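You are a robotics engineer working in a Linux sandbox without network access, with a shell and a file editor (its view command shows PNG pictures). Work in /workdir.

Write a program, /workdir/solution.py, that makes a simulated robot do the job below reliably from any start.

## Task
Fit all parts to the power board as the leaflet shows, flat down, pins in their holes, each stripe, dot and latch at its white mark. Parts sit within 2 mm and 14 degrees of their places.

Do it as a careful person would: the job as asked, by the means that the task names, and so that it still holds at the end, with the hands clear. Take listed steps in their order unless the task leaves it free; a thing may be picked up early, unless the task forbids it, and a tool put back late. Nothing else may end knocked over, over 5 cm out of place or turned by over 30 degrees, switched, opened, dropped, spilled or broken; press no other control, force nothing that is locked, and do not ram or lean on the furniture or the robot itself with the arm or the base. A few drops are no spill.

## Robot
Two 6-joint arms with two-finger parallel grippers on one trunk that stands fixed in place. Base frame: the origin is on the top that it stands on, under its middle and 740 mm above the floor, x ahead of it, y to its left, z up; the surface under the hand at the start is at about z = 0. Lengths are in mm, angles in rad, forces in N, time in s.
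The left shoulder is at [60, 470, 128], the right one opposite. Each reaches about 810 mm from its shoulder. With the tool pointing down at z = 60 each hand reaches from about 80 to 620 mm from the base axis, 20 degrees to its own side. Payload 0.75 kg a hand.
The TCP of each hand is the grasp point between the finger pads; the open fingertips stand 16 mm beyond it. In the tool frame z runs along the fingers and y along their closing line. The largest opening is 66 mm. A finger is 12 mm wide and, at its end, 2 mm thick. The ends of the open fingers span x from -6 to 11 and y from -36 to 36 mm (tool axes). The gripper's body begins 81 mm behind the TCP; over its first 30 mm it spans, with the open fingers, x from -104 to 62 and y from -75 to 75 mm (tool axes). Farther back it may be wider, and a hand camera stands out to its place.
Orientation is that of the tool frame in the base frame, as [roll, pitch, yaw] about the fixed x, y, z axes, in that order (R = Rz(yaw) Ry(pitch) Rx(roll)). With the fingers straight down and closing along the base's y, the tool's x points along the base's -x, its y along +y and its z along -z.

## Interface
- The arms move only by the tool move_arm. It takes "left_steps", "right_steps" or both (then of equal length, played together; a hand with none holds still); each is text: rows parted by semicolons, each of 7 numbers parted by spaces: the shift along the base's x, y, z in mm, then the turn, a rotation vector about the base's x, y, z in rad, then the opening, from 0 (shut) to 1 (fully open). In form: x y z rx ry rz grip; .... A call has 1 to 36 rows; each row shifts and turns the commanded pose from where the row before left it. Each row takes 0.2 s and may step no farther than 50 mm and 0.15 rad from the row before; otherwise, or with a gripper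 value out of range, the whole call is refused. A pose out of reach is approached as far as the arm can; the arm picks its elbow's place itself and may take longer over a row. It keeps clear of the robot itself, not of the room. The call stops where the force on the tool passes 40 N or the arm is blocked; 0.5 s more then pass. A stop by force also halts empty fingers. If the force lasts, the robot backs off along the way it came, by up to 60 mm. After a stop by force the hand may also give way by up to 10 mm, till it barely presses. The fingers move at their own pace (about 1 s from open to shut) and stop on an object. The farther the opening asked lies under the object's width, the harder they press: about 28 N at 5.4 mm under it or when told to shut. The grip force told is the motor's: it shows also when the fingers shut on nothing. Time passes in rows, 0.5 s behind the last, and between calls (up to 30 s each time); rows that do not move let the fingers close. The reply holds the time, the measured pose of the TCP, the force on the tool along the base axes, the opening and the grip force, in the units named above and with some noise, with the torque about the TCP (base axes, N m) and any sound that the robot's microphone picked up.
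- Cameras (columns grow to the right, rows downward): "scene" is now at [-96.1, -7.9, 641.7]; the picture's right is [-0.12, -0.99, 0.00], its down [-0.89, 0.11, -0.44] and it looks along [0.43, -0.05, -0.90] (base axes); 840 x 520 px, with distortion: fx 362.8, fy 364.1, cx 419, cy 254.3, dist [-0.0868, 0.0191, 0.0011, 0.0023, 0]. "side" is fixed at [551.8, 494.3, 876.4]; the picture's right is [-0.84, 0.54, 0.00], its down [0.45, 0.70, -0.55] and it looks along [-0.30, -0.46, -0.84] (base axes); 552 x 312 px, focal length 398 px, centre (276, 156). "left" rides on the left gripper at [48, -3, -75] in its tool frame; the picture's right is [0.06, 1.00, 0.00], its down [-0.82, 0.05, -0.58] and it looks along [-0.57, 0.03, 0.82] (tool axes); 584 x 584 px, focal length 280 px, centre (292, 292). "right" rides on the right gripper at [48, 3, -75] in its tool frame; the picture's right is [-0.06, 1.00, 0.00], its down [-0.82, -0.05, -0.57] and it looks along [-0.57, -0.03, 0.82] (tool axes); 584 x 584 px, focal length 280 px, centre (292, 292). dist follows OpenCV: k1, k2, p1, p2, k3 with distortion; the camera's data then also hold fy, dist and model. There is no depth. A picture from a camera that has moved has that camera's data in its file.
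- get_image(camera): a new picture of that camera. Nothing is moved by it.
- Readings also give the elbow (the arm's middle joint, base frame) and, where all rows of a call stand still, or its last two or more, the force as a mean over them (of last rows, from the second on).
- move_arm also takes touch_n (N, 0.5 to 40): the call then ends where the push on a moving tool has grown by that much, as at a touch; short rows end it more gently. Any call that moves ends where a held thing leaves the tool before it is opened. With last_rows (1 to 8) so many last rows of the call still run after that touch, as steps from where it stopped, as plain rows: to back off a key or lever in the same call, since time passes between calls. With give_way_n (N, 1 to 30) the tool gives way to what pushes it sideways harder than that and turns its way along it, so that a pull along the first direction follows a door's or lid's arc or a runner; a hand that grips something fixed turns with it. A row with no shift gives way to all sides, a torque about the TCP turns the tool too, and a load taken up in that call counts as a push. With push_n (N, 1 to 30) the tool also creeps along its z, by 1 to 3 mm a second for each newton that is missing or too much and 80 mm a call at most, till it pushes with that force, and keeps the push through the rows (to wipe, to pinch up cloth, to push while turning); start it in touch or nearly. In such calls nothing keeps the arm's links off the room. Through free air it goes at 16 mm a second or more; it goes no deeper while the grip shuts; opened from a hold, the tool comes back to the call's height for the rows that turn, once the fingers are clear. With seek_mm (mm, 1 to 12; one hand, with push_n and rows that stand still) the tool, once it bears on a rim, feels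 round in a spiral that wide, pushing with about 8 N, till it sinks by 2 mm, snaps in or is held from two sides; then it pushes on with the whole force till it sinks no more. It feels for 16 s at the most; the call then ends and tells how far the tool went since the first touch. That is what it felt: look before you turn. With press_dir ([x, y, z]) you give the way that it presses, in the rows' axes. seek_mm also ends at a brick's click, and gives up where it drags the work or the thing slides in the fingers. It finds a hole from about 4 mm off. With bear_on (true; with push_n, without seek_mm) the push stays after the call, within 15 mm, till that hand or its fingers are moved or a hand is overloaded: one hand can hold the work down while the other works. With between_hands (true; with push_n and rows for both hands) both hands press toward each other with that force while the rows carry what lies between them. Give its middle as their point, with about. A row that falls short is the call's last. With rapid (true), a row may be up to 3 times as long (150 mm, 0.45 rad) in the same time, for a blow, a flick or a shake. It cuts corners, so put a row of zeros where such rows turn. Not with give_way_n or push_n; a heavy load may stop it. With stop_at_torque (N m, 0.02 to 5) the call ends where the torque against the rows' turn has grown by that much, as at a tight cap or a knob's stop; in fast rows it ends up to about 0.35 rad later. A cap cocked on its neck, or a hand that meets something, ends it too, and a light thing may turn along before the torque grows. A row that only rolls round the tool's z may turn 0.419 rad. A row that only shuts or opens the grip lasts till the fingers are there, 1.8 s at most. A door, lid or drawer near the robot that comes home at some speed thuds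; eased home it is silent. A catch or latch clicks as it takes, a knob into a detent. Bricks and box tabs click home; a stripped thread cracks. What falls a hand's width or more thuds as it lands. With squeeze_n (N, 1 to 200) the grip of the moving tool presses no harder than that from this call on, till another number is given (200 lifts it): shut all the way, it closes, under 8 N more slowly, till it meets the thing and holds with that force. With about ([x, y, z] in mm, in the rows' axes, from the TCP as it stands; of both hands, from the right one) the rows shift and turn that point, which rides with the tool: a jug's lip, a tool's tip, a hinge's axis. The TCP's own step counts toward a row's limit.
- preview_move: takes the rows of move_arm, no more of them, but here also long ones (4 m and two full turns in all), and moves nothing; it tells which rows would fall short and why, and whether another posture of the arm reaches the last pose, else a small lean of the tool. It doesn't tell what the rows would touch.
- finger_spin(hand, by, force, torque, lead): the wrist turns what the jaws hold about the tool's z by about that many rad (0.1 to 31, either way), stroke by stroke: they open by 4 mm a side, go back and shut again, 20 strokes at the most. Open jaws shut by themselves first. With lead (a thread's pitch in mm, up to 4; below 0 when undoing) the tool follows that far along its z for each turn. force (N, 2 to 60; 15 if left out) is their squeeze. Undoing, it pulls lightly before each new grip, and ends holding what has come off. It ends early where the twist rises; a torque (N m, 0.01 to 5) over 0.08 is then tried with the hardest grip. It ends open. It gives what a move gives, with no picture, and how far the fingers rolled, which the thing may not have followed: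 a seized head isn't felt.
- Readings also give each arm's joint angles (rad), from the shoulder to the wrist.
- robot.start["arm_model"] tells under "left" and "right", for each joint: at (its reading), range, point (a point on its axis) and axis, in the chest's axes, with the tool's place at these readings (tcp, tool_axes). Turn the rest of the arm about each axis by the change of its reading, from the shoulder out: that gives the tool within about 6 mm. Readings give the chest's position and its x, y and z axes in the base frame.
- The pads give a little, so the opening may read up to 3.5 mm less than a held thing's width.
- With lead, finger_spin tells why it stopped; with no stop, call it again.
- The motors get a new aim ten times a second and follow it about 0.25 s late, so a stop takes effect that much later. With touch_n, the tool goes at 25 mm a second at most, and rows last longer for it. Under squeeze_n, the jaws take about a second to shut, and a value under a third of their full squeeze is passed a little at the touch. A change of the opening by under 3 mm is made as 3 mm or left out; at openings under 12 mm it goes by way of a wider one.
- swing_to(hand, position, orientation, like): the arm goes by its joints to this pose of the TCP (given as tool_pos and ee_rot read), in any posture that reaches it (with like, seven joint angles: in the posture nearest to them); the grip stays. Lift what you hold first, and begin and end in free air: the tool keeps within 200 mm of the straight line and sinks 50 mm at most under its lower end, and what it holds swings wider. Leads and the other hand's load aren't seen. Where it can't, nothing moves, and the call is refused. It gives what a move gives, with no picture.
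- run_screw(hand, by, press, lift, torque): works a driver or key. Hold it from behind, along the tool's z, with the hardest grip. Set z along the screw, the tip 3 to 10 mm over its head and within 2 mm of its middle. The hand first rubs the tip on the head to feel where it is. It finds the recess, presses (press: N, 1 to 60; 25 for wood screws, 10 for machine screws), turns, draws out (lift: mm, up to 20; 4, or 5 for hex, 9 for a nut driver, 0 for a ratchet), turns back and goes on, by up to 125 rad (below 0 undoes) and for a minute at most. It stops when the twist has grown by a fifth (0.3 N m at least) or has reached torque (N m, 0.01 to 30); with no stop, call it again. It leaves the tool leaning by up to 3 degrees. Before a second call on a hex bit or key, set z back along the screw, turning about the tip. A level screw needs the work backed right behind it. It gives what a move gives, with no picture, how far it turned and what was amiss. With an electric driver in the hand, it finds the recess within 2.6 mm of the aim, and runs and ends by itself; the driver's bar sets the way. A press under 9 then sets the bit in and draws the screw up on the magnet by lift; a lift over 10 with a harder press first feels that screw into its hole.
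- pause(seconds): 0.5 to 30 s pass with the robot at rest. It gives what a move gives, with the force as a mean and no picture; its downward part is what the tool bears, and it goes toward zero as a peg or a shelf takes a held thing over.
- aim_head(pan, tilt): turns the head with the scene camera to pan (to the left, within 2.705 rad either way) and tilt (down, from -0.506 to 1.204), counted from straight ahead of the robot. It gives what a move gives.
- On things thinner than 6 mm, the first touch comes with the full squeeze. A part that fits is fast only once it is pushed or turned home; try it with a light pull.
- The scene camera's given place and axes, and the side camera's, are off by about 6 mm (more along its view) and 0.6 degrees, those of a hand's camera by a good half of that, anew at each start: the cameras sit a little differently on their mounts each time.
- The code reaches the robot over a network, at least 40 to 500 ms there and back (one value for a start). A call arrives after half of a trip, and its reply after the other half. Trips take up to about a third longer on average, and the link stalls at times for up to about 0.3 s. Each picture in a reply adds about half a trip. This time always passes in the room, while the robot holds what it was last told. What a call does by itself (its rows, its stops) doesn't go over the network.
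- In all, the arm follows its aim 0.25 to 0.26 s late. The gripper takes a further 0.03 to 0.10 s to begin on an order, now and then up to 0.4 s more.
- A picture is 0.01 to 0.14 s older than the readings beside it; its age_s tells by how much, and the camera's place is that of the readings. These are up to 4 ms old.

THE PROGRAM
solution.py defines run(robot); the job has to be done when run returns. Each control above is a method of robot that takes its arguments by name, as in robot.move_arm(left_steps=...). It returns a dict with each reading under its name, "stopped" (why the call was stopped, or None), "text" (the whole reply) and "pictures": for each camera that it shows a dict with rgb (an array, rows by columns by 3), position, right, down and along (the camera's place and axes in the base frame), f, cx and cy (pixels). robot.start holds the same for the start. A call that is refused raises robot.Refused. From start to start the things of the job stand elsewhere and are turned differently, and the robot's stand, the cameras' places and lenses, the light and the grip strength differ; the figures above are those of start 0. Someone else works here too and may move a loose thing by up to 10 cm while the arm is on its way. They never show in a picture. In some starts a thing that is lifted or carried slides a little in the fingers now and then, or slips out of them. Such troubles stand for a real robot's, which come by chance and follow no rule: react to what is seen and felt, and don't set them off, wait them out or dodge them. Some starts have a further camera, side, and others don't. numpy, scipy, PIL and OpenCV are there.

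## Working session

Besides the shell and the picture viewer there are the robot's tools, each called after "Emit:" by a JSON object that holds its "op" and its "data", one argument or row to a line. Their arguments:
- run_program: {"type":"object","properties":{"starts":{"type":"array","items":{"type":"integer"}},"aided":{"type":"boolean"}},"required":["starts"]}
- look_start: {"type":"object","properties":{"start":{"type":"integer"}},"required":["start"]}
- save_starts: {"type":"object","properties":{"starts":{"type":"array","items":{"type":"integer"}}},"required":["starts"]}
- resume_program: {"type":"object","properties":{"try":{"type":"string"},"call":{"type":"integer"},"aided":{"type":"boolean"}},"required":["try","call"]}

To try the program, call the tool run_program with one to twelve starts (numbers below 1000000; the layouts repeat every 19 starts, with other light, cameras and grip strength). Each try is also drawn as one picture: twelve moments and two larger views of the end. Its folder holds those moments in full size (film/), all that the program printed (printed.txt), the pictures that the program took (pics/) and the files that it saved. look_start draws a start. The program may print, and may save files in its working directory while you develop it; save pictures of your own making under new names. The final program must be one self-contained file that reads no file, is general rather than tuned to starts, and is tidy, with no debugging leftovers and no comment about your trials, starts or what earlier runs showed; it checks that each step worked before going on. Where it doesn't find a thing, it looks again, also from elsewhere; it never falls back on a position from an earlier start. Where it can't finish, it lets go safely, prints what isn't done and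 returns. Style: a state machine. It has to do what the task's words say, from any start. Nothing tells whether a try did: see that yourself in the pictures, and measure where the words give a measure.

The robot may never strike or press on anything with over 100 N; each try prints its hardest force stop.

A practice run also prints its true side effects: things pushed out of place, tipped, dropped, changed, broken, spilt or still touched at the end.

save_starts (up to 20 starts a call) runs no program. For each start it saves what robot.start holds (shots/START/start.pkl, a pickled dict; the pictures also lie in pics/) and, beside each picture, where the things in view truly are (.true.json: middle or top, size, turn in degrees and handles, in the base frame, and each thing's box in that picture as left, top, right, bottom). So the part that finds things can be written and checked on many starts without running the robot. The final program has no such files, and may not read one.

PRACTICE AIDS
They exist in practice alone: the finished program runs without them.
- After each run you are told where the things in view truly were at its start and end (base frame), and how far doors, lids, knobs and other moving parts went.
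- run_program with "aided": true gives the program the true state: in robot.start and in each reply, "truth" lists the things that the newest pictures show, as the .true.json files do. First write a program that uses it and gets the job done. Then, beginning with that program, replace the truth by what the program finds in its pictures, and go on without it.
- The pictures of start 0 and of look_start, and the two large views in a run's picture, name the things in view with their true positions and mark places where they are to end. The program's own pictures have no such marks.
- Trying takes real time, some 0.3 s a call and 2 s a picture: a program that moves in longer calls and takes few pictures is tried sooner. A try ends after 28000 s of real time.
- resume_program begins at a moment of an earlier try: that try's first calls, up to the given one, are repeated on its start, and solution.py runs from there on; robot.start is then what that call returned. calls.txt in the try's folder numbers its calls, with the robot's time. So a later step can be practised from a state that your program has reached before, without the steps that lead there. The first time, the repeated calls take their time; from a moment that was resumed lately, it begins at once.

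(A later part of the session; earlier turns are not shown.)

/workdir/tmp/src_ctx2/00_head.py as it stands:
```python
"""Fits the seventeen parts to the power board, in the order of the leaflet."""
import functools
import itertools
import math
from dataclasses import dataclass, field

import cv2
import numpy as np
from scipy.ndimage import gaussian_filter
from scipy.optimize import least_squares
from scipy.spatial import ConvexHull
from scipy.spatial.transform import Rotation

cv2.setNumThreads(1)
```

```bash
cd /workdir; cat src/00_head.py src/10_geometry.py src/60_plan.py
```

```text
"""Fits the seventeen parts to the power board, in the order of the leaflet."""
import collections
import functools
import itertools
import math
from dataclasses import dataclass

import cv2
import numpy as np
from scipy.ndimage import gaussian_filter
from scipy.optimize import least_squares
from scipy.spatial import ConvexHull
from scipy.spatial.transform import Rotation

cv2.setNumThreads(1)
def note(*a, **k): pass #D


# ---------------------------------------------------------------- geometry

EX, EY, EZ = np.eye(3)


def about(axis, angle):
    """The turn about the x, y or z axis; like most functions here, it takes arrays as well."""
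    R, i, j = np.zeros(np.shape(angle) + (3, 3)), (axis + 1) % 3, (axis + 2) % 3
    R[..., axis, axis] = 1
    R[..., i, i] = R[..., j, j] = np.cos(angle)
    R[..., j, i] = np.sin(angle)
    R[..., i, j] = -R[..., j, i]
    return R


rx, ry, rz = (functools.partial(about, axis) for axis in range(3))


def turn(vector):
    return cv2.Rodrigues(np.asarray(vector, float))[0]


def turn_vector(R):
    return Rotation.from_matrix(R).as_rotvec()


def turn_onto(a, b):
    """The least turn that takes the direction a to the direction b."""
    return Rotation.align_vectors(b, a)[0].as_matrix()


def pose(R=np.eye(3), p=(0, 0, 0)):
    T = np.zeros(np.broadcast_shapes(np.shape(R)[:-2], np.shape(p)[:-1]) + (4, 4))
    T[..., :3, :3], T[..., :3, 3], T[..., 3, 3] = R, p, 1
    return T


def inv(T):
    return np.linalg.inv(T)


def carry(T, points):
    shift = T[..., None, :3, 3] if np.ndim(points) > 1 else T[..., :3, 3]
    return np.asarray(points, float) @ np.swapaxes(T[..., :3, :3], -1, -2) + shift


def grid(*values):
    """All combinations of these values, one flat array for each."""
    return [axis.ravel() for axis in np.meshgrid(*values, indexing='ij')]


def small(x):
    """The pose made of a shift and a rotation vector."""
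    return pose(turn(x[3:6]), x[:3])


def moved(T, shift=(0, 0, 0), spin=(0, 0, 0)):
    """T shifted along, and turned in its place about, the base's axes."""
    return pose(turn(spin) @ T[..., :3, :3], T[..., :3, 3] + shift)


def gap(A, B):
    """The shift and the turn, in the base's axes, that lead from B to A."""
    return np.r_[A[:3, 3] - B[:3, 3], turn_vector(A[:3, :3] @ B[:3, :3].T)]


def norm(v):
    return float(np.linalg.norm(v))


def lengths(vectors):
    return np.linalg.norm(vectors, axis=-1)


def unit(v):
    return np.asarray(v, float) / lengths(v)[..., None]


def wrap(angle):
    return (angle + np.pi) % (2 * np.pi) - np.pi


def yaw_of(T):
    return math.atan2(T[1, 0], T[0, 0])


# ---------------------------------------------------------------- the arms' build

SIDES = {'left': 1.0, 'right': -1.0}
# The ranges in which the joints are used: clear of the robot itself and of singular postures.
JOINT_MIN = np.array([-0.5, -0.75, 0.36, -1.9, 0.2, -2.95])
JOINT_MAX = np.array([1.31, 1.16, 2.7, 1.9, 2.12, 2.95])
UPPER_ARM, FOREARM, HAND = np.array([59.55, 0, 300.0]), 300.0, 199.7
DOWN = np.diag([-1.0, 1.0, -1.0])


def shoulder(side):
    return np.array([60.0, 470.0 * side, 128.0])


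def links(side, q):
    """The tool's pose, the elbow and the wrist at the joint angles q."""
    upper = rz(-side * q[..., 0]) @ ry(q[..., 1])
    fore = upper @ ry(q[..., 2])
    elbow = shoulder(side) + upper @ UPPER_ARM
    wrist = elbow + fore[..., 2] * FOREARM
    R = fore @ rz(-side * q[..., 3]) @ ry(q[..., 4]) @ rz(-side * q[..., 5])
    return pose(R, wrist + R[..., 2] * HAND), elbow, wrist


def forward(side, q):
    return links(side, q)[0]


def inverse(side, T):
    """The joint angles that give the tool pose T; they hold a NaN where it is too far."""
    w = T[..., :3, 3] - T[..., :3, 2] * HAND - shoulder(side)
    upper, crook = norm(UPPER_ARM), math.atan2(UPPER_ARM[0], UPPER_ARM[2])
    cosine = (lengths(w) ** 2 - upper ** 2 - FOREARM ** 2) / (2 * upper * FOREARM)
    waist, bend = np.arctan2(w[..., 1], w[..., 0]), np.arccos(np.where(abs(cosine) > 1, np.nan, cosine))
    lean = (np.arctan2(lengths(w[..., :2]), w[..., 2]) - crook
            - np.arctan2(FOREARM * np.sin(bend), upper + FOREARM * cosine))
    M = ry(-lean - bend - crook) @ rz(-waist) @ T[..., :3, :3]
    return np.stack([-side * waist, lean, bend + crook, -side * np.arctan2(M[..., 1, 2], M[..., 0, 2]),
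                     np.arccos(M[..., 2, 2].clip(-1, 1)), -side * np.arctan2(M[..., 2, 1], -M[..., 2, 0])], -1)


def camera_mount(side):
    """The hand camera's pose in the tool frame, by the drawing."""
    return pose(rz(math.radians(90 - 3.42 * side)) @ rx(math.radians(-35.11)), (48, -2.9 * side, -75))


# ---------------------------------------------------------------- pictures

class View:
    """A picture without distortion, and the pose of its camera."""

    def __init__(self, picture):
        self.rgb = np.ascontiguousarray(picture['rgb'])
        self.f, self.centre = picture['f'], np.array([picture['cx'], picture['cy']]) - 0.5
        if picture.get('dist') is not None:
            K = np.array([[self.f, 0, self.centre[0]], [0, self.f, self.centre[1]], [0, 0, 1]])
            raw = K.copy()
            raw[1, 1] = picture['fy']
            self.rgb = cv2.undistort(self.rgb, raw, np.asarray(picture['dist'], float), None, K)
        axes = np.array([picture['right'], picture['down'], picture['along']]).T
        self.told = pose(Rotation.from_matrix(axes).as_matrix(), picture['position'])
        self.pose, self.gain, self.tool, self.opening = self.told, np.ones(3), None, 0.0
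        self.size = np.array(self.rgb.shape[1::-1])

    def project(self, points, camera=None):
        camera = self.pose if camera is None else camera
        local = (points - camera[:3, 3]) @ camera[:3, :3]
        return local[..., :2] / np.maximum(local[..., 2:], 1.0) * self.f + self.centre

    def rays(self, pixels):
        flat = (np.asarray(pixels, float) - self.centre) / self.f
        return np.concatenate([flat, np.ones_like(flat[..., :1])], -1) @ self.pose[:3, :3].T

    def ground(self, pixels, z):
        """Where these pixels lie if they are at the height z."""
        rays = self.rays(pixels)
        return self.pose[:3, 3] + rays * (z - self.pose[2, 3]) / np.minimum(rays[..., 2:], -1e-3)

    def holds(self, pixels, margin=2):
        return ((pixels >= margin) & (pixels <= self.size - 1 - margin)).all(-1)

    def flatten(self, image, plane, half, step):
        """The image as seen square onto a plane (rows along its y), and where it is valid."""
        u, v = (np.arange(-round(h / step), round(h / step) + 1) * step for h in half)
        points = plane[:3, 3] + u[None, :, None] * plane[:3, 0] + v[:, None, None] * plane[:3, 1]
        pixels = self.project(points).astype(np.float32)
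        return cv2.remap(image, pixels, None, cv2.INTER_LINEAR), self.holds(pixels)


# ---------------------------------------------------------------- planning grips and rests

HOVER = 40.0  # how far from its goal the hand begins to go down
PICK_ROOM, BOARD_ROOM = 11.0, 7.0  # how much wider than a part the fingers open


def shortfall(value, wanted, scale, least):
    """A cost that grows as a value falls under what is wanted, and is endless under the least."""
    return np.where(value < least, np.inf, ((wanted - value).clip(0) / scale) ** 2)


def crowding(gaps):
    return shortfall(gaps, 4.5, 2.0, 1.2)


def way_out(tools):
    """The steepest direction in which the fingers can leave what lies between them."""
    return unit(EZ - tools[..., 2:3, 1] * tools[..., :3, 1])


def grips_on(shape, frames, leans, asides, depths, slants=np.eye(3)):
    """Poses of the tool in the part's frame, and costs for how little of the part their pads cover.

    The fingers close along the frames' y, lean about it, and end so far beside and beyond the part's middle."""
    leaning, tips = ry(leans) @ DOWN, np.c_[asides, 0 * asides, depths]
    faces = np.sqrt(shape.size ** 2 @ frames ** 2) / 2 - 3
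    faces[shape.round & (abs(frames[:, 2, 1]) < 0.5), 0] = 0
    dots = np.transpose(grid((-1, 0, 1), [0], np.linspace(-1, 1, 15))) * faces[:, None] @ leaning - tips[:, None]
    inside, back = 5.5 - abs(dots[..., 0]), -dots[..., 2]
    costs = (shortfall(np.minimum(inside, back).max(1), 3.5, 1.5, 1.5) + shortfall((back * (inside > 0)).max(1), 6, 3, 2)
             + (depths / 10) ** 2 + (asides / 6) ** 2)
    R = frames @ leaning @ slants
    across = R[:, :, 1] @ (shape.hull - shape.middle).T
    tips += np.outer((across.max(1) + across.min(1)) / 2, EY) - (FINGER_X, 0, FINGER_TIP)
    return pose(R, shape.middle + np.einsum('nij,nj->ni', R, tips)), costs


def square_grips(shape, spin):
    """The grips that take a part squarely by two opposite sides: poses, costs and room."""
    leans = np.radians([10, 20, 30, 38, 44, 50, 60, 75, 90, 105, 120, 130, 136, 142, 150, 165])
    spins, leans, depths = grid(spin + np.arange(0, 6.2, np.pi / (4 if shape.round else 2)),
                                [0, *leans, *-leans, np.pi], (-7, -5, -3, -1.5, 0, 1.5, 3.5))
    grips, costs = grips_on(shape, rz(spins), leans, 0 * depths, depths)
    return grips[costs < np.inf], costs[costs < np.inf], np.full(np.isfinite(costs).sum(), PICK_ROOM)


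def makeshift_grips(part, rng, count=30000):
    """Grips at random for a part that lies awkwardly: aslant, off its middle, narrow or by its ends."""
    shape, by_ends = part.shape, rng.random(count) < 0.3
    spins = rng.uniform(0, 2 * np.pi, count) if shape.round else rng.integers(0, 4, count) * np.pi / 2
    frames, leans = rz(spins) @ rx(by_ends * rng.choice([-0.5, 0.5], count) * np.pi), rng.uniform(-np.pi, np.pi, count)
    some = (frames @ ry(leans))[:, :, 2] @ part.pose[2, :3] > 0.55
    count = some.sum()
    slants = rng.normal(0, 0.2, (count, 3)) * (1, 0, 1) * rng.random((count, 1)) ** 0.5
    asides = rng.normal(0, shape.radius / 6, count)
    grips, costs = grips_on(shape, frames[some], leans[some], asides, rng.uniform(-0.6 * shape.radius, 4, count),
                            Rotation.from_rotvec(slants).as_matrix())
    rooms = rng.uniform(5, PICK_ROOM, count)
    costs += 1 + by_ends[some] + (lengths(slants) / 0.22) ** 2 + ((PICK_ROOM - rooms) / 4) ** 2
    return grips[costs < np.inf], costs[costs < np.inf], rooms[costs < np.inf]


def width_in(shape, grips):
    """The part's width between the fingers."""
    return np.ptp(grips[..., :3, 1] @ shape.hull.T, axis=-1)


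@dataclass
class Step:
    """An arm takes the part with this grip and opening, and brings it to the pose end."""
    arm: Arm
    grip: np.ndarray
    opening: float
    end: np.ndarray
    final: bool
    cost: float


class Planner:
    """Finds the cheapest chain of grips and rests that brings a part to its place.

    The stops are poses of the part: where it is, its place, and rests. The cost of having an arm at a stop
    with a grip is guessed at first, and checked against the room once a chain would use it."""
    REST, UNCHECKED = 3.0, 0.25

    def __init__(self, room, arms, part, place, holder=None, rng=None):
        """With a holder, the part is in that arm's hand; with rng, makeshift grips are tried as well."""
        self.room, self.arms, self.part, self.shape, self.holder = room, arms, part, part.shape, holder
        self.blocks, self.goals = room.blocks(part), range(1, 2 + self.shape.two_way)
        level = holder.tool[:3, :2].T @ part.pose[:3, :3] if holder else [np.cross(EZ, part.pose[2, :3])]
        x, y, _ = min(level, key=lambda axis: abs(axis[2]))
        self.spin = math.atan2(y, x) if self.shape.round else 0.0
        square = square_grips(self.shape, self.spin)
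        if holder:
            once = [inv(part.pose) @ holder.tool], [0], [PICK_ROOM]
        else:
            once = self.best_of(*makeshift_grips(part, rng)) if rng else [column[:0] for column in square]
        self.begin(*(np.concatenate(columns) for columns in zip(square, once)))
        self.again = np.r_[square[1], np.full(len(once[1]), np.inf)].astype(np.float32)
        self.add(room.board @ place.pose @ pose(rz((np.array(self.goals) - 1) * np.pi)), BOARD_Z,
                 shortfall(-self.grips[:, 2, 2], 1, 1, 0.84) ** 0.5 * 30)

    def begin(self, grips, costs, rooms):
        self.grips, self.first, self.rooms, self.widths = grips, costs, rooms, width_in(self.shape, grips)
        self.stops, self.checked = self.part.pose[None], set()
        self.costs = self.guess(self.stops, np.where(rooms + self.widths < FULL_OPENING, 0, np.inf)[None])

    def best_of(self, grips, costs, rooms):
        self.begin(grips, costs, rooms)
        for a in range(len(self.arms)):
            self.check(0, a)
        best = np.unique(np.argsort(self.costs[0] + costs)[:, :60])
        return grips[best], costs[best], rooms[best]

    def hand(self, some, room):
        points, radii, spread = hand_balls()
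        return points + spread * (self.widths[some] + room)[:, None, None], radii

    def guess(self, stops, bare):
        """The costs at these stops, given those that don't depend on the arm."""
        bare = bare + shortfall(-stops[:, 2, :3] @ self.grips[:, :3, 2].T, 1, 0.4, 0.55) + self.UNCHECKED
        stop, grip = np.nonzero(bare < np.inf)
        costs = np.full((len(stops), len(self.arms), len(self.grips)), np.inf, np.float32)
        for first in range(0, len(stop), 10000):
            s, g = stop[first:first + 10000], grip[first:first + 10000]
            for a, arm in enumerate(self.arms):
                costs[s, a, g] = bare[s, g] + arm.strain(arm.joints_for(stops[s] @ self.grips[g]))
        return costs

    def add(self, stops, floors, extra=0.0):
        points, radii = self.hand(slice(None), BOARD_ROOM)
        points = carry(self.grips, points)
        ups, which = np.unique((stops[:, 2] - np.outer(floors, [0, 0, 0, 1])).round(3), axis=0, return_inverse=True)
        bare = np.array([crowding((points @ up[:3] + up[3] - radii).min(1)) for up in ups])[which]
        self.stops, self.costs = np.r_[self.stops, stops], np.r_[self.costs, self.guess(stops, bare + extra)]

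    def check(self, stop, a):
        arm, feasible = self.arms[a], np.flatnonzero(self.costs[stop, a] < np.inf)
        floor = self.room.floor_at(carry(self.stops[stop], self.shape.middle)) if stop else -100
        for some in np.split(feasible, range(300, len(feasible), 300)) if len(feasible) else ():
            tools = self.stops[stop] @ self.grips[some]
            points, radii = self.hand(some, BOARD_ROOM if stop in self.goals else self.rooms[some])
            points, out = carry(tools, points), way_out(tools)
            gaps = np.min([clearance(self.blocks, points, radii), arm.limb_clearance(self.blocks, arm.joints_for(tools)),
                           clearance(self.blocks, points + 15 * out[:, None], radii)], axis=0)
            extra = crowding(gaps) - crowding((points[..., 2] - radii).min(1) - floor).clip(0, 10) - self.UNCHECKED
            for failure in self.room.failures:
                extra += 3 * np.exp(-(((tools - failure) / (0.4, 0.4, 0.4, 10)) ** 2).sum((1, 2)))
            self.costs[stop, a, some] += extra + 0.3 * arm.strain(arm.joints_for(moved(tools, HOVER * out)))
        self.checked.add((stop, a))

    def free_round(self, points):
        """How much room the part would have at these points of the floor."""
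        things = self.room.fixtures() + [part.block for part in self.room.parts if part is not self.part]
        return np.min([block.distance(points + 6 * EZ) for block in things], axis=0) - self.shape.radius

    def spots(self, xs, ys, count):
        """Places of the station that are level, clear of other things and apart from each other."""
        points = carry(self.room.station, np.transpose(grid(xs, ys, [0])))
        points[:, 2] = self.room.floor_at(points)
        ring = (self.shape.radius + 2) * rz(np.arange(8) * np.pi / 4)[:, :, 0]
        level = (self.room.floor_at(points[:, None] + ring) == points[:, 2:]).all(1) & (points[:, 2] < BOARD_Z)
        for slit in self.room.slits:
            level &= slit.distance(points) > self.shape.radius
        free = self.free_round(points)
        merit = np.where(level & (free > 9), free.clip(0, 45) - 0.15 * lengths(points - self.room.board[:3, 3]), -np.inf)
        chosen = []
        while len(chosen) < count and merit.max() > -np.inf:
            chosen.append(points[merit.argmax()])
            merit[lengths(points - chosen[-1]) < 45] = -np.inf
        return chosen

    def add_rests(self, spots, downs, extra=0.0):
        """Adds the part's poses at these spots, with each of these directions of its own down."""
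        stops, floors, middle = [], [], self.shape.middle
        for spot, down in itertools.product(spots, downs):
            R = rz(np.arange(12) * np.pi / 6) @ turn_onto(down, -EZ)
            stops += list(pose(R, spot + ((self.shape.hull - middle) @ down).max() * EZ - R @ middle))
            floors += [spot[2]] * len(R)
        if stops:
            self.add(np.array(stops), floors, extra)

    def add_slits(self):
        """Adds the poses in which the part stands on the foam with its pins in slits."""
        pins, stops, slack = np.insert(PINS[self.shape.kind], 2, 0, axis=1), [], []
        for slit, angle in itertools.product(self.room.slits, (0, np.pi)):
            T = slit.pose @ pose(rz(angle)) @ pose(p=-pins[0] * EY)
            sunk = np.min([other.distance(carry(T, pins)) for other in self.room.slits], axis=0) < -0.6
            if sunk.all() and self.free_round(T[:3, 3]) > 0:
                stops.append(T)
                slack.append(slit.half[0] + pins[0, 0])
        if stops:
            self.add(np.array(stops), np.full(len(stops), FOAM_Z), shortfall(np.array(slack), 3.5, 3, 0)[:, None])

    def chain(self):
        """The cost of the cheapest chain by what is known, and its stops, arms and grips."""
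        rests, upright = self.costs[self.goals.stop:], self.stops[self.goals.stop:, 2, 2] > 0.9
        onward, from_rests = [self.costs[self.goals].min(0)], []
        for count in range(4 if len(rests) else 0):
            from_rests.append((rests + (onward[-1] + self.again)).min((1, 2)) + self.REST)
            from_rests[-1][upright & (not self.part.spun) if count else ~upright] = np.inf
            onward.append((rests + from_rests[-1][:, None, None]).min(0))
        taking = self.costs[0] + self.first
        if self.holder:
            taking[:] = np.inf
            taking[self.arms.index(self.holder), -1] = 0
        totals = taking + onward
        totals[:2 if not self.part.spun else 0 if self.part.read else 1] = np.inf
        count, a, g = np.unravel_index(totals.argmin(), totals.shape)
        links = [(0, a, g)]
        for left in reversed(range(count)):
            stop = self.goals.stop + (rests[:, a, g] + from_rests[left]).argmin()
            links.append((stop, a, g))
            a, g = np.unravel_index((self.costs[stop] + onward[left] + self.again).argmin(), taking.shape)
            links.append((stop, a, g))
        return totals.min(), links + [(1 + self.costs[self.goals, a, g].argmin(), a, g)]

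    def solve(self):
        while True:
            cost, links = self.chain()
            unchecked = {link[:2] for link in links[bool(self.holder):]} - self.checked
            if cost == np.inf or not unchecked:
                return cost, links
            for stop, a in unchecked:
                self.check(stop, a)

    def first_step(self):
        """The first step of the cheapest chain; its cost is endless if there is none."""
        cost, links = self.solve()
        foam = [spot for side in (-1, 1) for spot in
                self.spots(FOAM_X + np.arange(-100, 101, 10), side * FOAM_Y + np.arange(-60, 61, 10), 6)]
        near = self.spots(np.arange(-200, -90, 10), np.arange(-150, 151, 10), 4)
        if cost > self.REST + 0.5:
            if self.shape.stands:
                self.add_rests(foam + near, [-EZ])
            else:
                self.add_slits()
            cost, links = self.solve()
        if cost > 2 * self.REST + 3:
            for down in (EX, -EX, EY, -EY, EZ):
                steady = any(down @ side > 0.5 for side in self.shape.sides)
                self.add_rests(near + foam[::3], [rz(self.spin) @ down], 0 if steady else 0.7)
            cost, links = self.solve()
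        self.links = links #D
        stop, a, g = links[1]
        return Step(self.arms[a], self.grips[g], self.widths[g] + self.rooms[g], self.stops[stop], stop in self.goals, cost)


def plan(room, arms, part, place, rng):
    """The first step for a part that lies loose."""
    step = Planner(room, arms, part, place).first_step()
    if step.cost > 11:
        step = min(step, Planner(room, arms, part, place, rng=rng).first_step(), key=lambda step: step.cost)
    return step
```

```bash
cd /workdir; cat src/40_vision.py src/55_survey.py
```

```text
# ---------------------------------------------------------------- finding a part's pose

FINGER_X, FINGER_TIP = 2.5, 16.0
EDGE_WORTH = 5.0  # of a millimetre of edge, against a square millimetre of colour


def finger(sign, opening, length=72.0):
    """The wedge of a finger in the tool frame."""
    rings = []
    for back in (0.0, length):
        half, inner, outer = 5.5 + 0.33 * back, opening / 2 + 0.07 * back, opening / 2 + 2 + 0.28 * back
        rings.append(np.array([(x, sign * y, FINGER_TIP - back) for x, y in
                               corners_of(FINGER_X - half, inner, FINGER_X + half, outer)]))
    return Solid(*rings, ['black'] * 4, ('black', 'black'))


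def finger_mask(view, margin):
    """The pixels that the view's own hand may cover."""
    mask = np.zeros(view.rgb.shape[:2], np.uint8)
    if view.tool is not None:
        for sign in (-1, 1):
            wedge = finger(sign, view.opening)
            root = wedge.high * [0.9, 1, 1] + [0, 0, -10]
            for corners in ((wedge.low, wedge.high), (wedge.high, root)):
                pixels = view.project(carry(view.tool, np.vstack(corners))).clip(-3000, 3000)
                cv2.fillConvexPoly(mask, cv2.convexHull(pixels.round().astype(np.int32)), 1)
        mask[int(0.93 * len(mask)):] = 1
    return cv2.dilate(mask, np.ones((2 * margin + 1,) * 2, np.uint8)) > 0


def head_on(facing):
    """A face's weight; at a flat angle it mirrors its surroundings and tells little."""
    return facing * (2 * facing).clip(0, 1)


class Patch:
    """The piece of a view round a part, and the odds of each of the part's colours in it."""

    def __init__(self, view, shape, centre, slack, floor=-10.0, held=False):
        self.view, self.shape, self.eye, self.floor = view, shape, view.pose[:3, 3], floor
        self.scale = view.f / ((centre - self.eye) @ view.pose[:3, 2])
        middle, inner = view.project(centre), (shape.radius + slack) * self.scale
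        half = int(inner + 12 * self.scale)
        self.corner = np.round(middle).astype(int) - half
        pixels = (self.corner + np.mgrid[:2 * half + 1, :2 * half + 1][::-1].transpose(1, 2, 0)).astype(np.float32)
        rgb = cv2.remap(view.rgb, pixels, None, cv2.INTER_NEAREST, borderMode=cv2.BORDER_REPLICATE) * view.gain
        covered = cv2.remap(finger_mask(view, 3).astype(np.uint8), pixels, None, cv2.INTER_NEAREST) > 0
        self.valid = (view.holds(pixels) & (~covered | held)).astype(np.float32)
        self.fingers = Blocker([finger(s, view.opening + 0.5) for s in (-1, 1)]) if held else None
        self.image = cv2.GaussianBlur(np.sqrt(rgb + 10).astype(np.float32), (0, 0), 0.6)
        rgb = cv2.GaussianBlur(rgb.astype(np.float32), (0, 0), 0.5)
        around = rgb[(np.linalg.norm(pixels - middle, axis=2) > inner) & (self.valid > 0)]
        other = (0.5 * tone_shares(around) + 0.3 * tone_shares(around[:, None] * [[0.8], [0.62], [0.45]])
                 + 0.2 * backdrop() + 4e-6)
        bins = tone_bins(rgb)
        self.odds = np.array([np.log((likelihood(colour)[bins] + 2e-6) / other[bins]).clip(-3, 3)
                              for colour in shape.colours], np.float32)
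        self.any = self.odds.max(0) * self.valid
        self.odds = (0.7 * self.odds + 0.3 * self.any) * self.valid

    def pixels(self, points):
        return self.view.project(points) - self.corner

    def read(self, image, pixels):
        return cv2.remap(image, np.atleast_3d(pixels).astype(np.float32), None, cv2.INTER_LINEAR)

    def clear(self, points):
        """Which points are in the picture and not behind the fingers that hold the part."""
        clear = self.read(self.valid, self.pixels(points)[None])[0] > 0.99
        if self.fingers:
            local, eye = carry(inv(self.view.tool), points), carry(inv(self.view.tool), self.eye)
            clear &= np.isinf(self.fingers.entries(local + 0.01 * (eye - local), eye - local))
        return clear

    def strokes(self):
        """How near each pixel is to an edge, for eight directions of the edge."""
        dx, dy = (cv2.Sobel(self.image, -1, k, 1 - k, ksize=1) for k in (1, 0))
        angles = np.arange(8) * np.pi / 8
        maps = np.array([np.linalg.norm(math.cos(a) * dy - math.sin(a) * dx, axis=2) for a in angles])
        maps = (maps - 0.7 * np.roll(maps, 4, 0)).clip(0, 1)
        kernel = np.ones((3, 3), np.uint8)
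        return np.array([cv2.GaussianBlur(cv2.dilate(m, kernel), (0, 0), 0.5 * self.scale) - 0.3
                         for m in maps]) * self.valid

    def rough_scores(self, turns, middles):
        """How well the part's colours and edges fit, for many poses at once."""
        shape, camera = self.shape, self.view.pose
        toward = np.einsum('nji,nj->ni', turns, self.eye - middles)
        toward /= np.linalg.norm(toward, axis=1, keepdims=True)
        free, edges, along, share = (s[np.argmax(toward @ shape.DIRECTIONS.T, axis=1)] for s in shape.sketches)
        R = (camera[:3, :3].T @ turns).astype(np.float32)
        origin = ((middles - turns @ shape.middle - self.eye) @ camera[:3, :3])[:, :, None].astype(np.float32)

        def cells(local):
            return (np.clip(local[:, k] / local[:, 2] * self.view.f + float(self.view.centre[k] - self.corner[k] + 0.5),
                            0, len(self.valid) - 1).astype(np.int32) for k in (0, 1))

        x, y = cells(R @ shape.dots[shape.few].T.astype(np.float32) + origin)
        shown = free * head_on(toward @ shape.normals[shape.few].T) * (shape.areas.sum() / len(shape.few))
        colours = (self.odds[shape.paint[shape.few], y, x] * shown).sum(1)
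        local, along = R @ edges + origin, R @ along
        x, y = cells(local)
        along = along[:, :2] * local[:, 2:] - local[:, :2] * along[:, 2:]
        way = (np.arctan2(along[:, 1], along[:, 0]) * (8 / np.pi) + 16.5).astype(np.int32) % 8
        return colours + EDGE_WORTH * share * self.strokes[way, y, x].sum(1)

    def features(self, T, reach):
        """The edges and pins that show at the pose T, and how strong such a line is across each."""
        points, along, weight, is_pin = self.shape.lines(carry(inv(T), self.eye))
        points = carry(T, points)
        pixels = self.pixels(points)
        along = self.pixels(points + along @ T[:3, :3].T) - pixels
        length = np.linalg.norm(along, axis=1) + 1e-6
        across = along[:, ::-1] * [1, -1] / length[:, None]
        weight = weight * np.maximum(length / self.scale, 0.5 * is_pin) * self.clear(points)
        weight[is_pin & (points[:, 2] < self.floor + 0.5)] = 0
        beside = max(2, round(2.4 * self.scale))
        steps = 0.5 * np.arange(-reach - beside, reach + beside + 1)
        profile = self.read(self.image, pixels[:, None] + steps[:, None] * across[:, None])
        count = 2 * reach + 1

        def shifted(by):
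            return profile[:, beside + by:beside + by + count]

        edge = np.linalg.norm(shifted(2) - shifted(-2), axis=2)
        ridge = np.sqrt(((shifted(0) - shifted(beside)) * (shifted(0) - shifted(-beside))).sum(2).clip(0))
        return points, across, weight, is_pin, np.where(is_pin[:, None], ridge, edge)

    def score(self, T):
        """How well colours, edges and pins fit at the pose T, and the area (mm2) that shows."""
        shape = self.shape
        dots = carry(T, shape.dots)
        shown = head_on(shape.seen(shape.dots, shape.normals, carry(inv(T), self.eye)))
        shown *= shape.areas * self.clear(dots)
        pixels = self.pixels(dots)[None]
        odds = np.array([self.read(odds, pixels)[0] for odds in self.odds])[shape.paint, np.arange(len(dots))]
        _, _, weight, is_pin, strength = self.features(T, 1)
        lines = np.minimum(strength.max(1) / np.where(is_pin, 1.2, 1.0), 1) - 0.4
        return shown @ odds + EDGE_WORTH * weight @ (lines * np.where(is_pin, 1.5, 1)), shown.sum()


def snap(patches, T, doubt=(5, 5, 5, 0.5, 0.5, 0.5), axes=np.eye(3), reaches=(2.0, 1.2, 0.8, 0.6)):
    """Pulls the pose T onto the edges and pins in the patches; the doubt is along and about these axes."""
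    shape, x = patches[0].shape, np.zeros(6)
    start, back = T @ pose(p=shape.middle), pose(p=-shape.middle)
    stiff = np.kron(np.eye(2), T[:3, :3].T @ axes) / doubt
    stiff = stiff @ stiff.T
    for reach in reaches:
        A, b, w = [], [], []
        for patch in patches:
            steps = max(3, round(2 * reach * patch.scale))
            points, across, weight, _, strength = patch.features(T, steps)
            offsets = np.arange(-steps, steps + 1)
            peaks = (strength[:, 1:-1] >= strength[:, :-2]) & (strength[:, 1:-1] > strength[:, 2:])
            merit = peaks * np.sqrt(strength[:, 1:-1]) * np.exp(-0.7 * (offsets[1:-1] / steps) ** 2)
            best, rows = merit.argmax(1) + 1, np.arange(len(points))
            before, top, after = (strength[rows, best + k] for k in (-1, 0, 1))
            found = offsets[best] + 0.5 * (before - after) / np.minimum(before - 2 * top + after, -1e-6)
            here, pixels = start @ small(x), patch.pixels(points)
            shifts = [np.broadcast_to(axis, points.shape) for axis in here[:3, :3].T]
            shifts += [np.cross(axis, points - here[:3, 3]) for axis in here[:3, :3].T]
            A.append(np.array([((patch.pixels(points + 1e-3 * s) - pixels) * across).sum(1) for s in shifts]).T
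                     * 1e3 / patch.scale)
            b.append(0.5 * found.clip(-steps, steps) / patch.scale)
            w.append(weight * peaks.any(1) * np.minimum(top, 1.5) ** 2)
        A, b, w = np.vstack(A), np.concatenate(b), np.concatenate(w)
        step = np.zeros(6)
        for width in (1.0, 0.6, 0.35, 0.25):
            trust = w / (1 + ((A @ step - b) / (width * reach)) ** 2) ** 2
            step = np.linalg.solve(A.T * trust @ A + stiff, A.T * trust @ b - stiff @ x)
        x += step
        T = start @ small(x) @ back
    return T


@dataclass
class Fit:
    pose: np.ndarray
    score: float
    quality: float  # the score for each mm2 that shows
    lead: float = 0.0  # over the best pose that is turned otherwise


def judge(patches, T):
    score, area = np.sum([patch.score(T) for patch in patches], axis=0)
    return Fit(T, score, score / max(area, 30))


def follow(views, shape, T, doubt, axes=np.eye(3), floor=-10.0, held=False):
    """The fit of a part that is still close to the pose T."""
    patches = [Patch(view, shape, carry(T, shape.middle), 4, floor, held) for view in views]
    return judge(patches, snap(patches, T, doubt, axes))


def climb(patches, turns, middles, rounds, rng, tries=16):
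    """Lets each of these poses wander to where the colours fit better."""
    rows = np.arange(len(turns))
    for shift, angle in rounds:
        spins = rng.normal(0, angle, (len(rows), tries, 3))
        shifts = rng.normal(0, shift, (len(rows), tries, 3))
        spins[:, :tries // 4 + 1], shifts[:, -tries // 4:], shifts[:, 0] = 0, 0, 0
        new_turns = Rotation.from_rotvec(spins.reshape(-1, 3)).as_matrix() @ np.repeat(turns, tries, 0)
        new_middles = (middles[:, None] + shifts).reshape(-1, 3)
        scores = sum(p.rough_scores(new_turns, new_middles) for p in patches)
        best = rows * tries + scores.reshape(-1, tries).argmax(1)
        turns, middles, scores = new_turns[best], new_middles[best], scores[best]
    order = np.argsort(-scores)
    return turns[order], middles[order]


def turned_by(shape, A, B, spin=True):
    """The angle between two poses of a part, leaving out what makes no difference to it."""
    if shape.round and not spin:
        return math.acos(np.clip(A[:3, 2] @ B[:3, 2], -1, 1))
    return min(norm(turn_vector(A[:3, :3].T @ B[:3, :3] @ rz(a))) for a in (0, np.pi)[:1 + shape.two_way])


def middle_in(patches, centre, slack):
    """The point near centre round which the part's colours gather in all patches."""
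    steps = np.arange(-slack, slack + 0.1, 1.5)
    points = centre + np.transpose(grid(steps, steps, np.arange(-6, 6.1, 1.5)))
    votes = sum(p.read(cv2.GaussianBlur(p.any.clip(-1), (0, 0), 0.35 * p.shape.radius * p.scale),
                       p.pixels(points).reshape(len(steps), -1, 2)) for p in patches)
    return points[votes.argmax()]


def distinct(shape, turns, middles, keep):
    """The first of these poses that differ, as many as keep."""
    poses = []
    for R, middle in zip(turns, middles):
        T = pose(R, middle - R @ shape.middle)
        if len(poses) < keep and all(turned_by(shape, T, other) > 0.35 or
                                     norm(middle - carry(other, shape.middle)) > 3.5 for other in poses):
            poses.append(T)
    return np.array(poses)


@functools.cache
def trial_turns(count):
    """Turns at random, and many with a face about level, as things come to rest."""
    rng = np.random.default_rng(0)
    level = Rotation.from_euler('z', rng.uniform(0, 7, (count, 1))) * Rotation.create_group('O')[np.arange(count) % 24]
    return np.r_[level.as_matrix(), Rotation.random(count, rng).as_matrix()]


def locate(views, shape, centre, slack, floor, rng, guesses=(), held=False):
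    """The pose of a part that lies within slack of centre, turned in any way."""
    centre = middle_in([Patch(view, shape, centre, slack, held=held) for view in views], centre, slack)
    patches = [Patch(view, shape, centre, 4, floor, held) for view in views]
    size = max(1.0, shape.radius / 15)

    def split(poses):
        return poses[:, :3, :3], poses[:, :3, :3] @ shape.middle + poses[:, :3, 3]

    turns = trial_turns(int(800 * size ** 3))
    middles = centre + rng.normal(0, 4 * size - 3.3, (len(turns), 3))
    order = np.argsort(-sum(p.rough_scores(turns, middles) for p in patches))[:int(70 * size ** 2)]
    found = climb(patches, turns[order], middles[order], [(1.5 * size, 0.15), (1.5, 0.12), (1, 0.1)], rng)
    starts, fits = distinct(shape, *found, 14), []
    guessed = [judge(patches, snap(patches, T)) for T in guesses]
    for _ in range(4):
        found = climb(patches, *split(starts), [(1.2 * size, 0.12), (size, 0.08), (0.7, 0.06), (0.4, 0.04)], rng)
        news = [judge(patches, snap(patches, T)) for T in distinct(shape, *found, 4)]
        better = not fits or max(fit.score for fit in news) > 1.01 * fits[0].score
        fits, guessed = sorted(fits + news + guessed, key=lambda fit: -fit.score), []
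        if not better:
            break
        starts = np.array([fits[0].pose @ alike for alike in shape.look_alikes] * 2)
    fits += [judge(patches, fits[0].pose @ alike) for alike in shape.look_alikes]
    best = judge(patches, snap(patches, max(fits, key=lambda fit: fit.score).pose))
    rivals = [fit.score for fit in fits if turned_by(shape, fit.pose, best.pose, spin=False) > 0.6]
    best.lead = (best.score - max(rivals, default=0)) / len(views)
    return best


# ---------------------------------------------------------------- finding the station and the parts

def balance(views, board):
    """The gains that give the board its usual brown in one camera's views."""
    points = carry(board, np.transpose(grid(np.arange(-110, 111, 7), np.arange(-65, 66, 7), [0])))
    colours = []
    for view in views:
        pixels = view.project(points)
        x, y = pixels[view.holds(pixels)].round().astype(int).T
        colours.append(view.rgb[y, x][~finger_mask(view, 3)[y, x]])
    return BOARD_BROWN / np.median(np.vstack(colours), axis=0)


def find_station(views, step, angles):
    """The pose at which the two foams cover most of the pink in the views, and the share that is pink."""
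    plane, half, pink = pose(p=(330, 0, FOAM_Z)), np.array([300, 460]), 0.0
    is_pink = likelihood('foam') > sum(likelihood(colour) for colour in ('table', 'mat', 'paper', 'board', 'cloth'))
    for view in views:
        votes = np.where(is_pink[tone_bins(view.rgb * view.gain)], 1, -1) * ~finger_mask(view, 3)
        flat, valid = view.flatten(votes.astype(np.float32), plane, half, step)
        pink = pink + flat * valid
    pink, best = pink.clip(-1, 1), (-np.inf, None)
    middle, size, apart = half / step, 2 * np.round(np.array(FOAM_HALF) / step).astype(int) + 1, round(FOAM_Y / step)
    for angle in angles:
        turned = cv2.warpAffine(pink, cv2.getRotationMatrix2D(middle, math.degrees(angle), 1), pink.shape[::-1])
        cover = cv2.blur(turned, size, borderType=cv2.BORDER_CONSTANT)
        _, score, _, at = cv2.minMaxLoc(cover[2 * apart:] + cover[:-2 * apart])
        if score > best[0]:
            shift = (np.add(at, (0, apart)) - middle) * step - (FOAM_X, 0)
            best = score, plane @ pose(rz(angle)) @ pose(p=(*shift, -FOAM_Z))
    return best[1], best[0] / 4 + 0.5


# The slits that the left and the right foam have for pins, each by its middle and its extent.
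SLITS = {
    1: [(-85, 54, 0, 8), (0, 54, 22.5, 0), (85, 56.5, 26, 0), (85, 49.5, 11, 0), (-85, 0, 22.5, 0), (-5, 0, 0, 13),
        (5, 0, 0, 13), (85, 0, 0, 10), (-83, -49, 10, 0), (-7, -54, 0, 10), (7, -54, 0, 10), (73, -54, 0, 20),
        (97, -54, 0, 15)],
    -1: [(-85, 54, 0, 6), (0, 54, 0, 5), (87.5, 54, 0, 26), (80.5, 54, 0, 11), (-85, 0, 5, 0), (0, 0, 5, 0),
         (-85, -54, 0, 12), (0, -54, 0, 5), (85, -54, 0, 18)],
}


def find_slits(views, station, side):
    """The slits of one foam, laid over the dark lines in the views, as blocks with their x along them."""
    plane, step, dark, weights = station @ pose(p=(FOAM_X, side * FOAM_Y, FOAM_Z)), 0.5, 0.0, 1e-3
    for view in views:
        red, valid = view.flatten(view.rgb[..., 0], plane, FOAM_HALF, step)
        hidden, _ = view.flatten(finger_mask(view, 6).astype(np.uint8), plane, FOAM_HALF, step)
        ray = view.pose[:3, 3] - plane[:3, 3]
        weight = (valid & (hidden == 0)) * (250 * ray[2] / (ray @ ray)) ** 4
        dark, weights = dark + weight * (1 - red / (cv2.medianBlur(red, 21) + 1.0)).clip(0), weights + weight
    dark = cv2.GaussianBlur((dark / weights).astype(np.float32), (0, 0), 1.5)
    points = np.array([(x + t * dx, y + t * dy, 0) for x, y, dx, dy in SLITS[side] for t in np.linspace(-0.5, 0.5, 7)])
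    best = pose()
    for reach in (8, 1.5, 0.4):
        x, y, angle = grid(*[np.linspace(-reach, reach, 17)] * 3)
        trials = best @ pose(rz(angle / 300), np.c_[x, y, 0 * x])
        pixels = ((carry(trials, points)[..., :2] + FOAM_HALF) / step).astype(np.float32)
        best = trials[cv2.remap(dark, pixels, None, cv2.INTER_CUBIC).sum(1).argmax()]
    note('slits', best[:2, 3], '%.2f' % np.degrees(yaw_of(best)), '%.2f' % cv2.remap(dark, pixels, None, cv2.INTER_CUBIC).mean(1).max()) #D
    return [Block(plane @ best @ pose(rz(math.atan2(dy, dx)), (x, y, 0)), ((dx + dy) / 2 + 1.2, 1.2, 4))
            for x, y, dx, dy in SLITS[side]]


@functools.cache
def likelihood_of(shape):
    """How often a kind of part shows each tone."""
    shares = np.bincount(shape.paint, shape.areas) / shape.areas.sum()
    return sum(share * likelihood(colour) for share, colour in zip(shares, shape.colours))


# The kinds in the order in which they are sought, the large and the striking first; the last four look alike.
KINDS = ['large transformer', 'relay', 'backlight connector', 'small transformer', 'bulk capacitor', 'line choke',
         'heat sink', 'film capacitor', 'output connector', 'mains connector', 'drum choke', 'small capacitor']


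def identify(views, shape, centre, slack, floor, rng, guesses=(), rivals=True):
    """The part that lies near centre: of this kind, unless one that looks alike fits better."""
    best = locate(views, shape, centre, slack, floor, rng, guesses)
    if rivals and shape.kind in KINDS[-4:] and best.quality > 1:
        for rival in [shapes()[kind] for kind in KINDS[-4:] if kind != shape.kind]:
            fit = locate(views, rival, carry(best.pose, shape.middle), 3, floor, rng)
            if fit.score > best.score:
                shape, best = rival, fit
    return Part(shape, best.pose, best.quality)


class Chart:
    """The tones that some views show just above the floors of the work area."""
    STEP, HEIGHT = 2.0, 6.0

    def __init__(self, room, views):
        self.views = views
        x, y = np.meshgrid(np.arange(-20, 580, self.STEP), np.arange(-540, 500, self.STEP))
        self.points = np.stack([x, y, 0 * x], -1)
        self.points[..., 2] = room.floor_at(self.points) + self.HEIGHT
        self.free = np.min([block.distance(self.points) for block in room.fixtures()], axis=0) > 1
        self.layers = []
        for view in views:
            pixels = view.project(self.points).astype(np.float32)
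            open_ = cv2.remap((~finger_mask(view, 4)).astype(np.uint8), pixels, None, cv2.INTER_NEAREST)
            rays = view.pose[:3, 3] - self.points
            weight = open_ * self.free * ((rays[..., 2] / lengths(rays) - 0.45).clip(0) * 300 / lengths(rays))
            rgb = cv2.remap(cv2.GaussianBlur(view.rgb, (0, 0), 0.6), pixels, None, cv2.INTER_LINEAR) * view.gain
            seen = rgb[weight > 0]
            other = 0.6 * tone_shares(seen) + 0.2 * tone_shares(seen[::3, None] * [[0.8], [0.62]]) + 0.2 * backdrop()
            self.layers.append((tone_bins(seen), other + 4e-6, weight > 0, weight[weight > 0].astype(np.float32)))

    def spots(self, shape, known):
        """The places outside the known blocks that look most like this kind of part, the best first."""
        votes, weights = np.zeros(self.free.shape, np.float32), np.full(self.free.shape, 0.1, np.float32)
        for bins, other, where, weight in self.layers:
            votes[where] += weight * (np.log((likelihood_of(shape)[bins] + 2e-6) / other[bins]).clip(-2, 4) + 2)
            weights[where] += weight
        votes *= clearance(known, self.points[..., None, :]) > 3
        votes = cv2.GaussianBlur(votes / weights, (0, 0), 0.3 * shape.radius / self.STEP)
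        reach = round((shape.radius + 10) / self.STEP)
        ring = cv2.circle(np.zeros((2 * reach + 1,) * 2, np.uint8), (reach, reach), reach, 1)
        votes -= 0.3 * cv2.dilate(votes, ring)
        peaks = (votes == cv2.dilate(votes, np.ones((11, 11), np.uint8))) & (votes > 0.3)
        return self.points[peaks][np.argsort(-votes[peaks])]

    def find(self, shape, count, known, rng):
        """As many as count parts of this kind outside the known blocks, and others that were met on the way."""
        found = []
        for rank, spot in enumerate(self.spots(shape, known)[:count + 7]):
            views, floor = self.views_of(spot, shape.radius), spot[2] - self.HEIGHT
            least = 3.1 if rank < count + 2 else 2.2
            if views and sum(part.shape is shape and part.quality > least for part in found) < count:
                part = identify(views, shape, np.r_[spot[:2], floor + np.median(shape.size) / 2], 8, floor, rng)
                if (part.quality > (1.1 if part.shape is shape else 2) and part.middle[2] > floor - 8
                        and clearance(known, part.middle[None]) > 2):
                    found.append(part)
        kept = []
        for part in sorted(found, key=lambda part: -part.quality):
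            if all(norm(part.middle - other.middle) > shape.radius for other in kept):
                kept.append(part)
        return [part for part in kept if part.shape is shape][:count] + [p for p in kept if p.shape is not shape]

    def views_of(self, point, radius, count=4):
        """The views that show this point best, each from another side."""
        ranked, rim = [], point + radius * np.r_[np.eye(3), -np.eye(3)]
        for view in self.views:
            pixels, ray = view.project(rim), view.pose[:3, 3] - point
            if view.holds(pixels).all() and ray[2] > 0.45 * norm(ray):
                x, y = pixels.astype(int).T
                if finger_mask(view, 3)[y, x].sum() < 2:
                    ranked.append((norm(ray), view))
        chosen = []
        while ranked and len(chosen) < count:
            sides = np.array([unit(view.pose[:3, 3] - point) for view in chosen] + [-EZ])
            costs = [distance * (1 + (sides @ unit(view.pose[:3, 3] - point)).max().clip(0) ** 8)
                     for distance, view in ranked]
            chosen.append(ranked.pop(int(np.argmin(costs)))[1])
        return chosen
```

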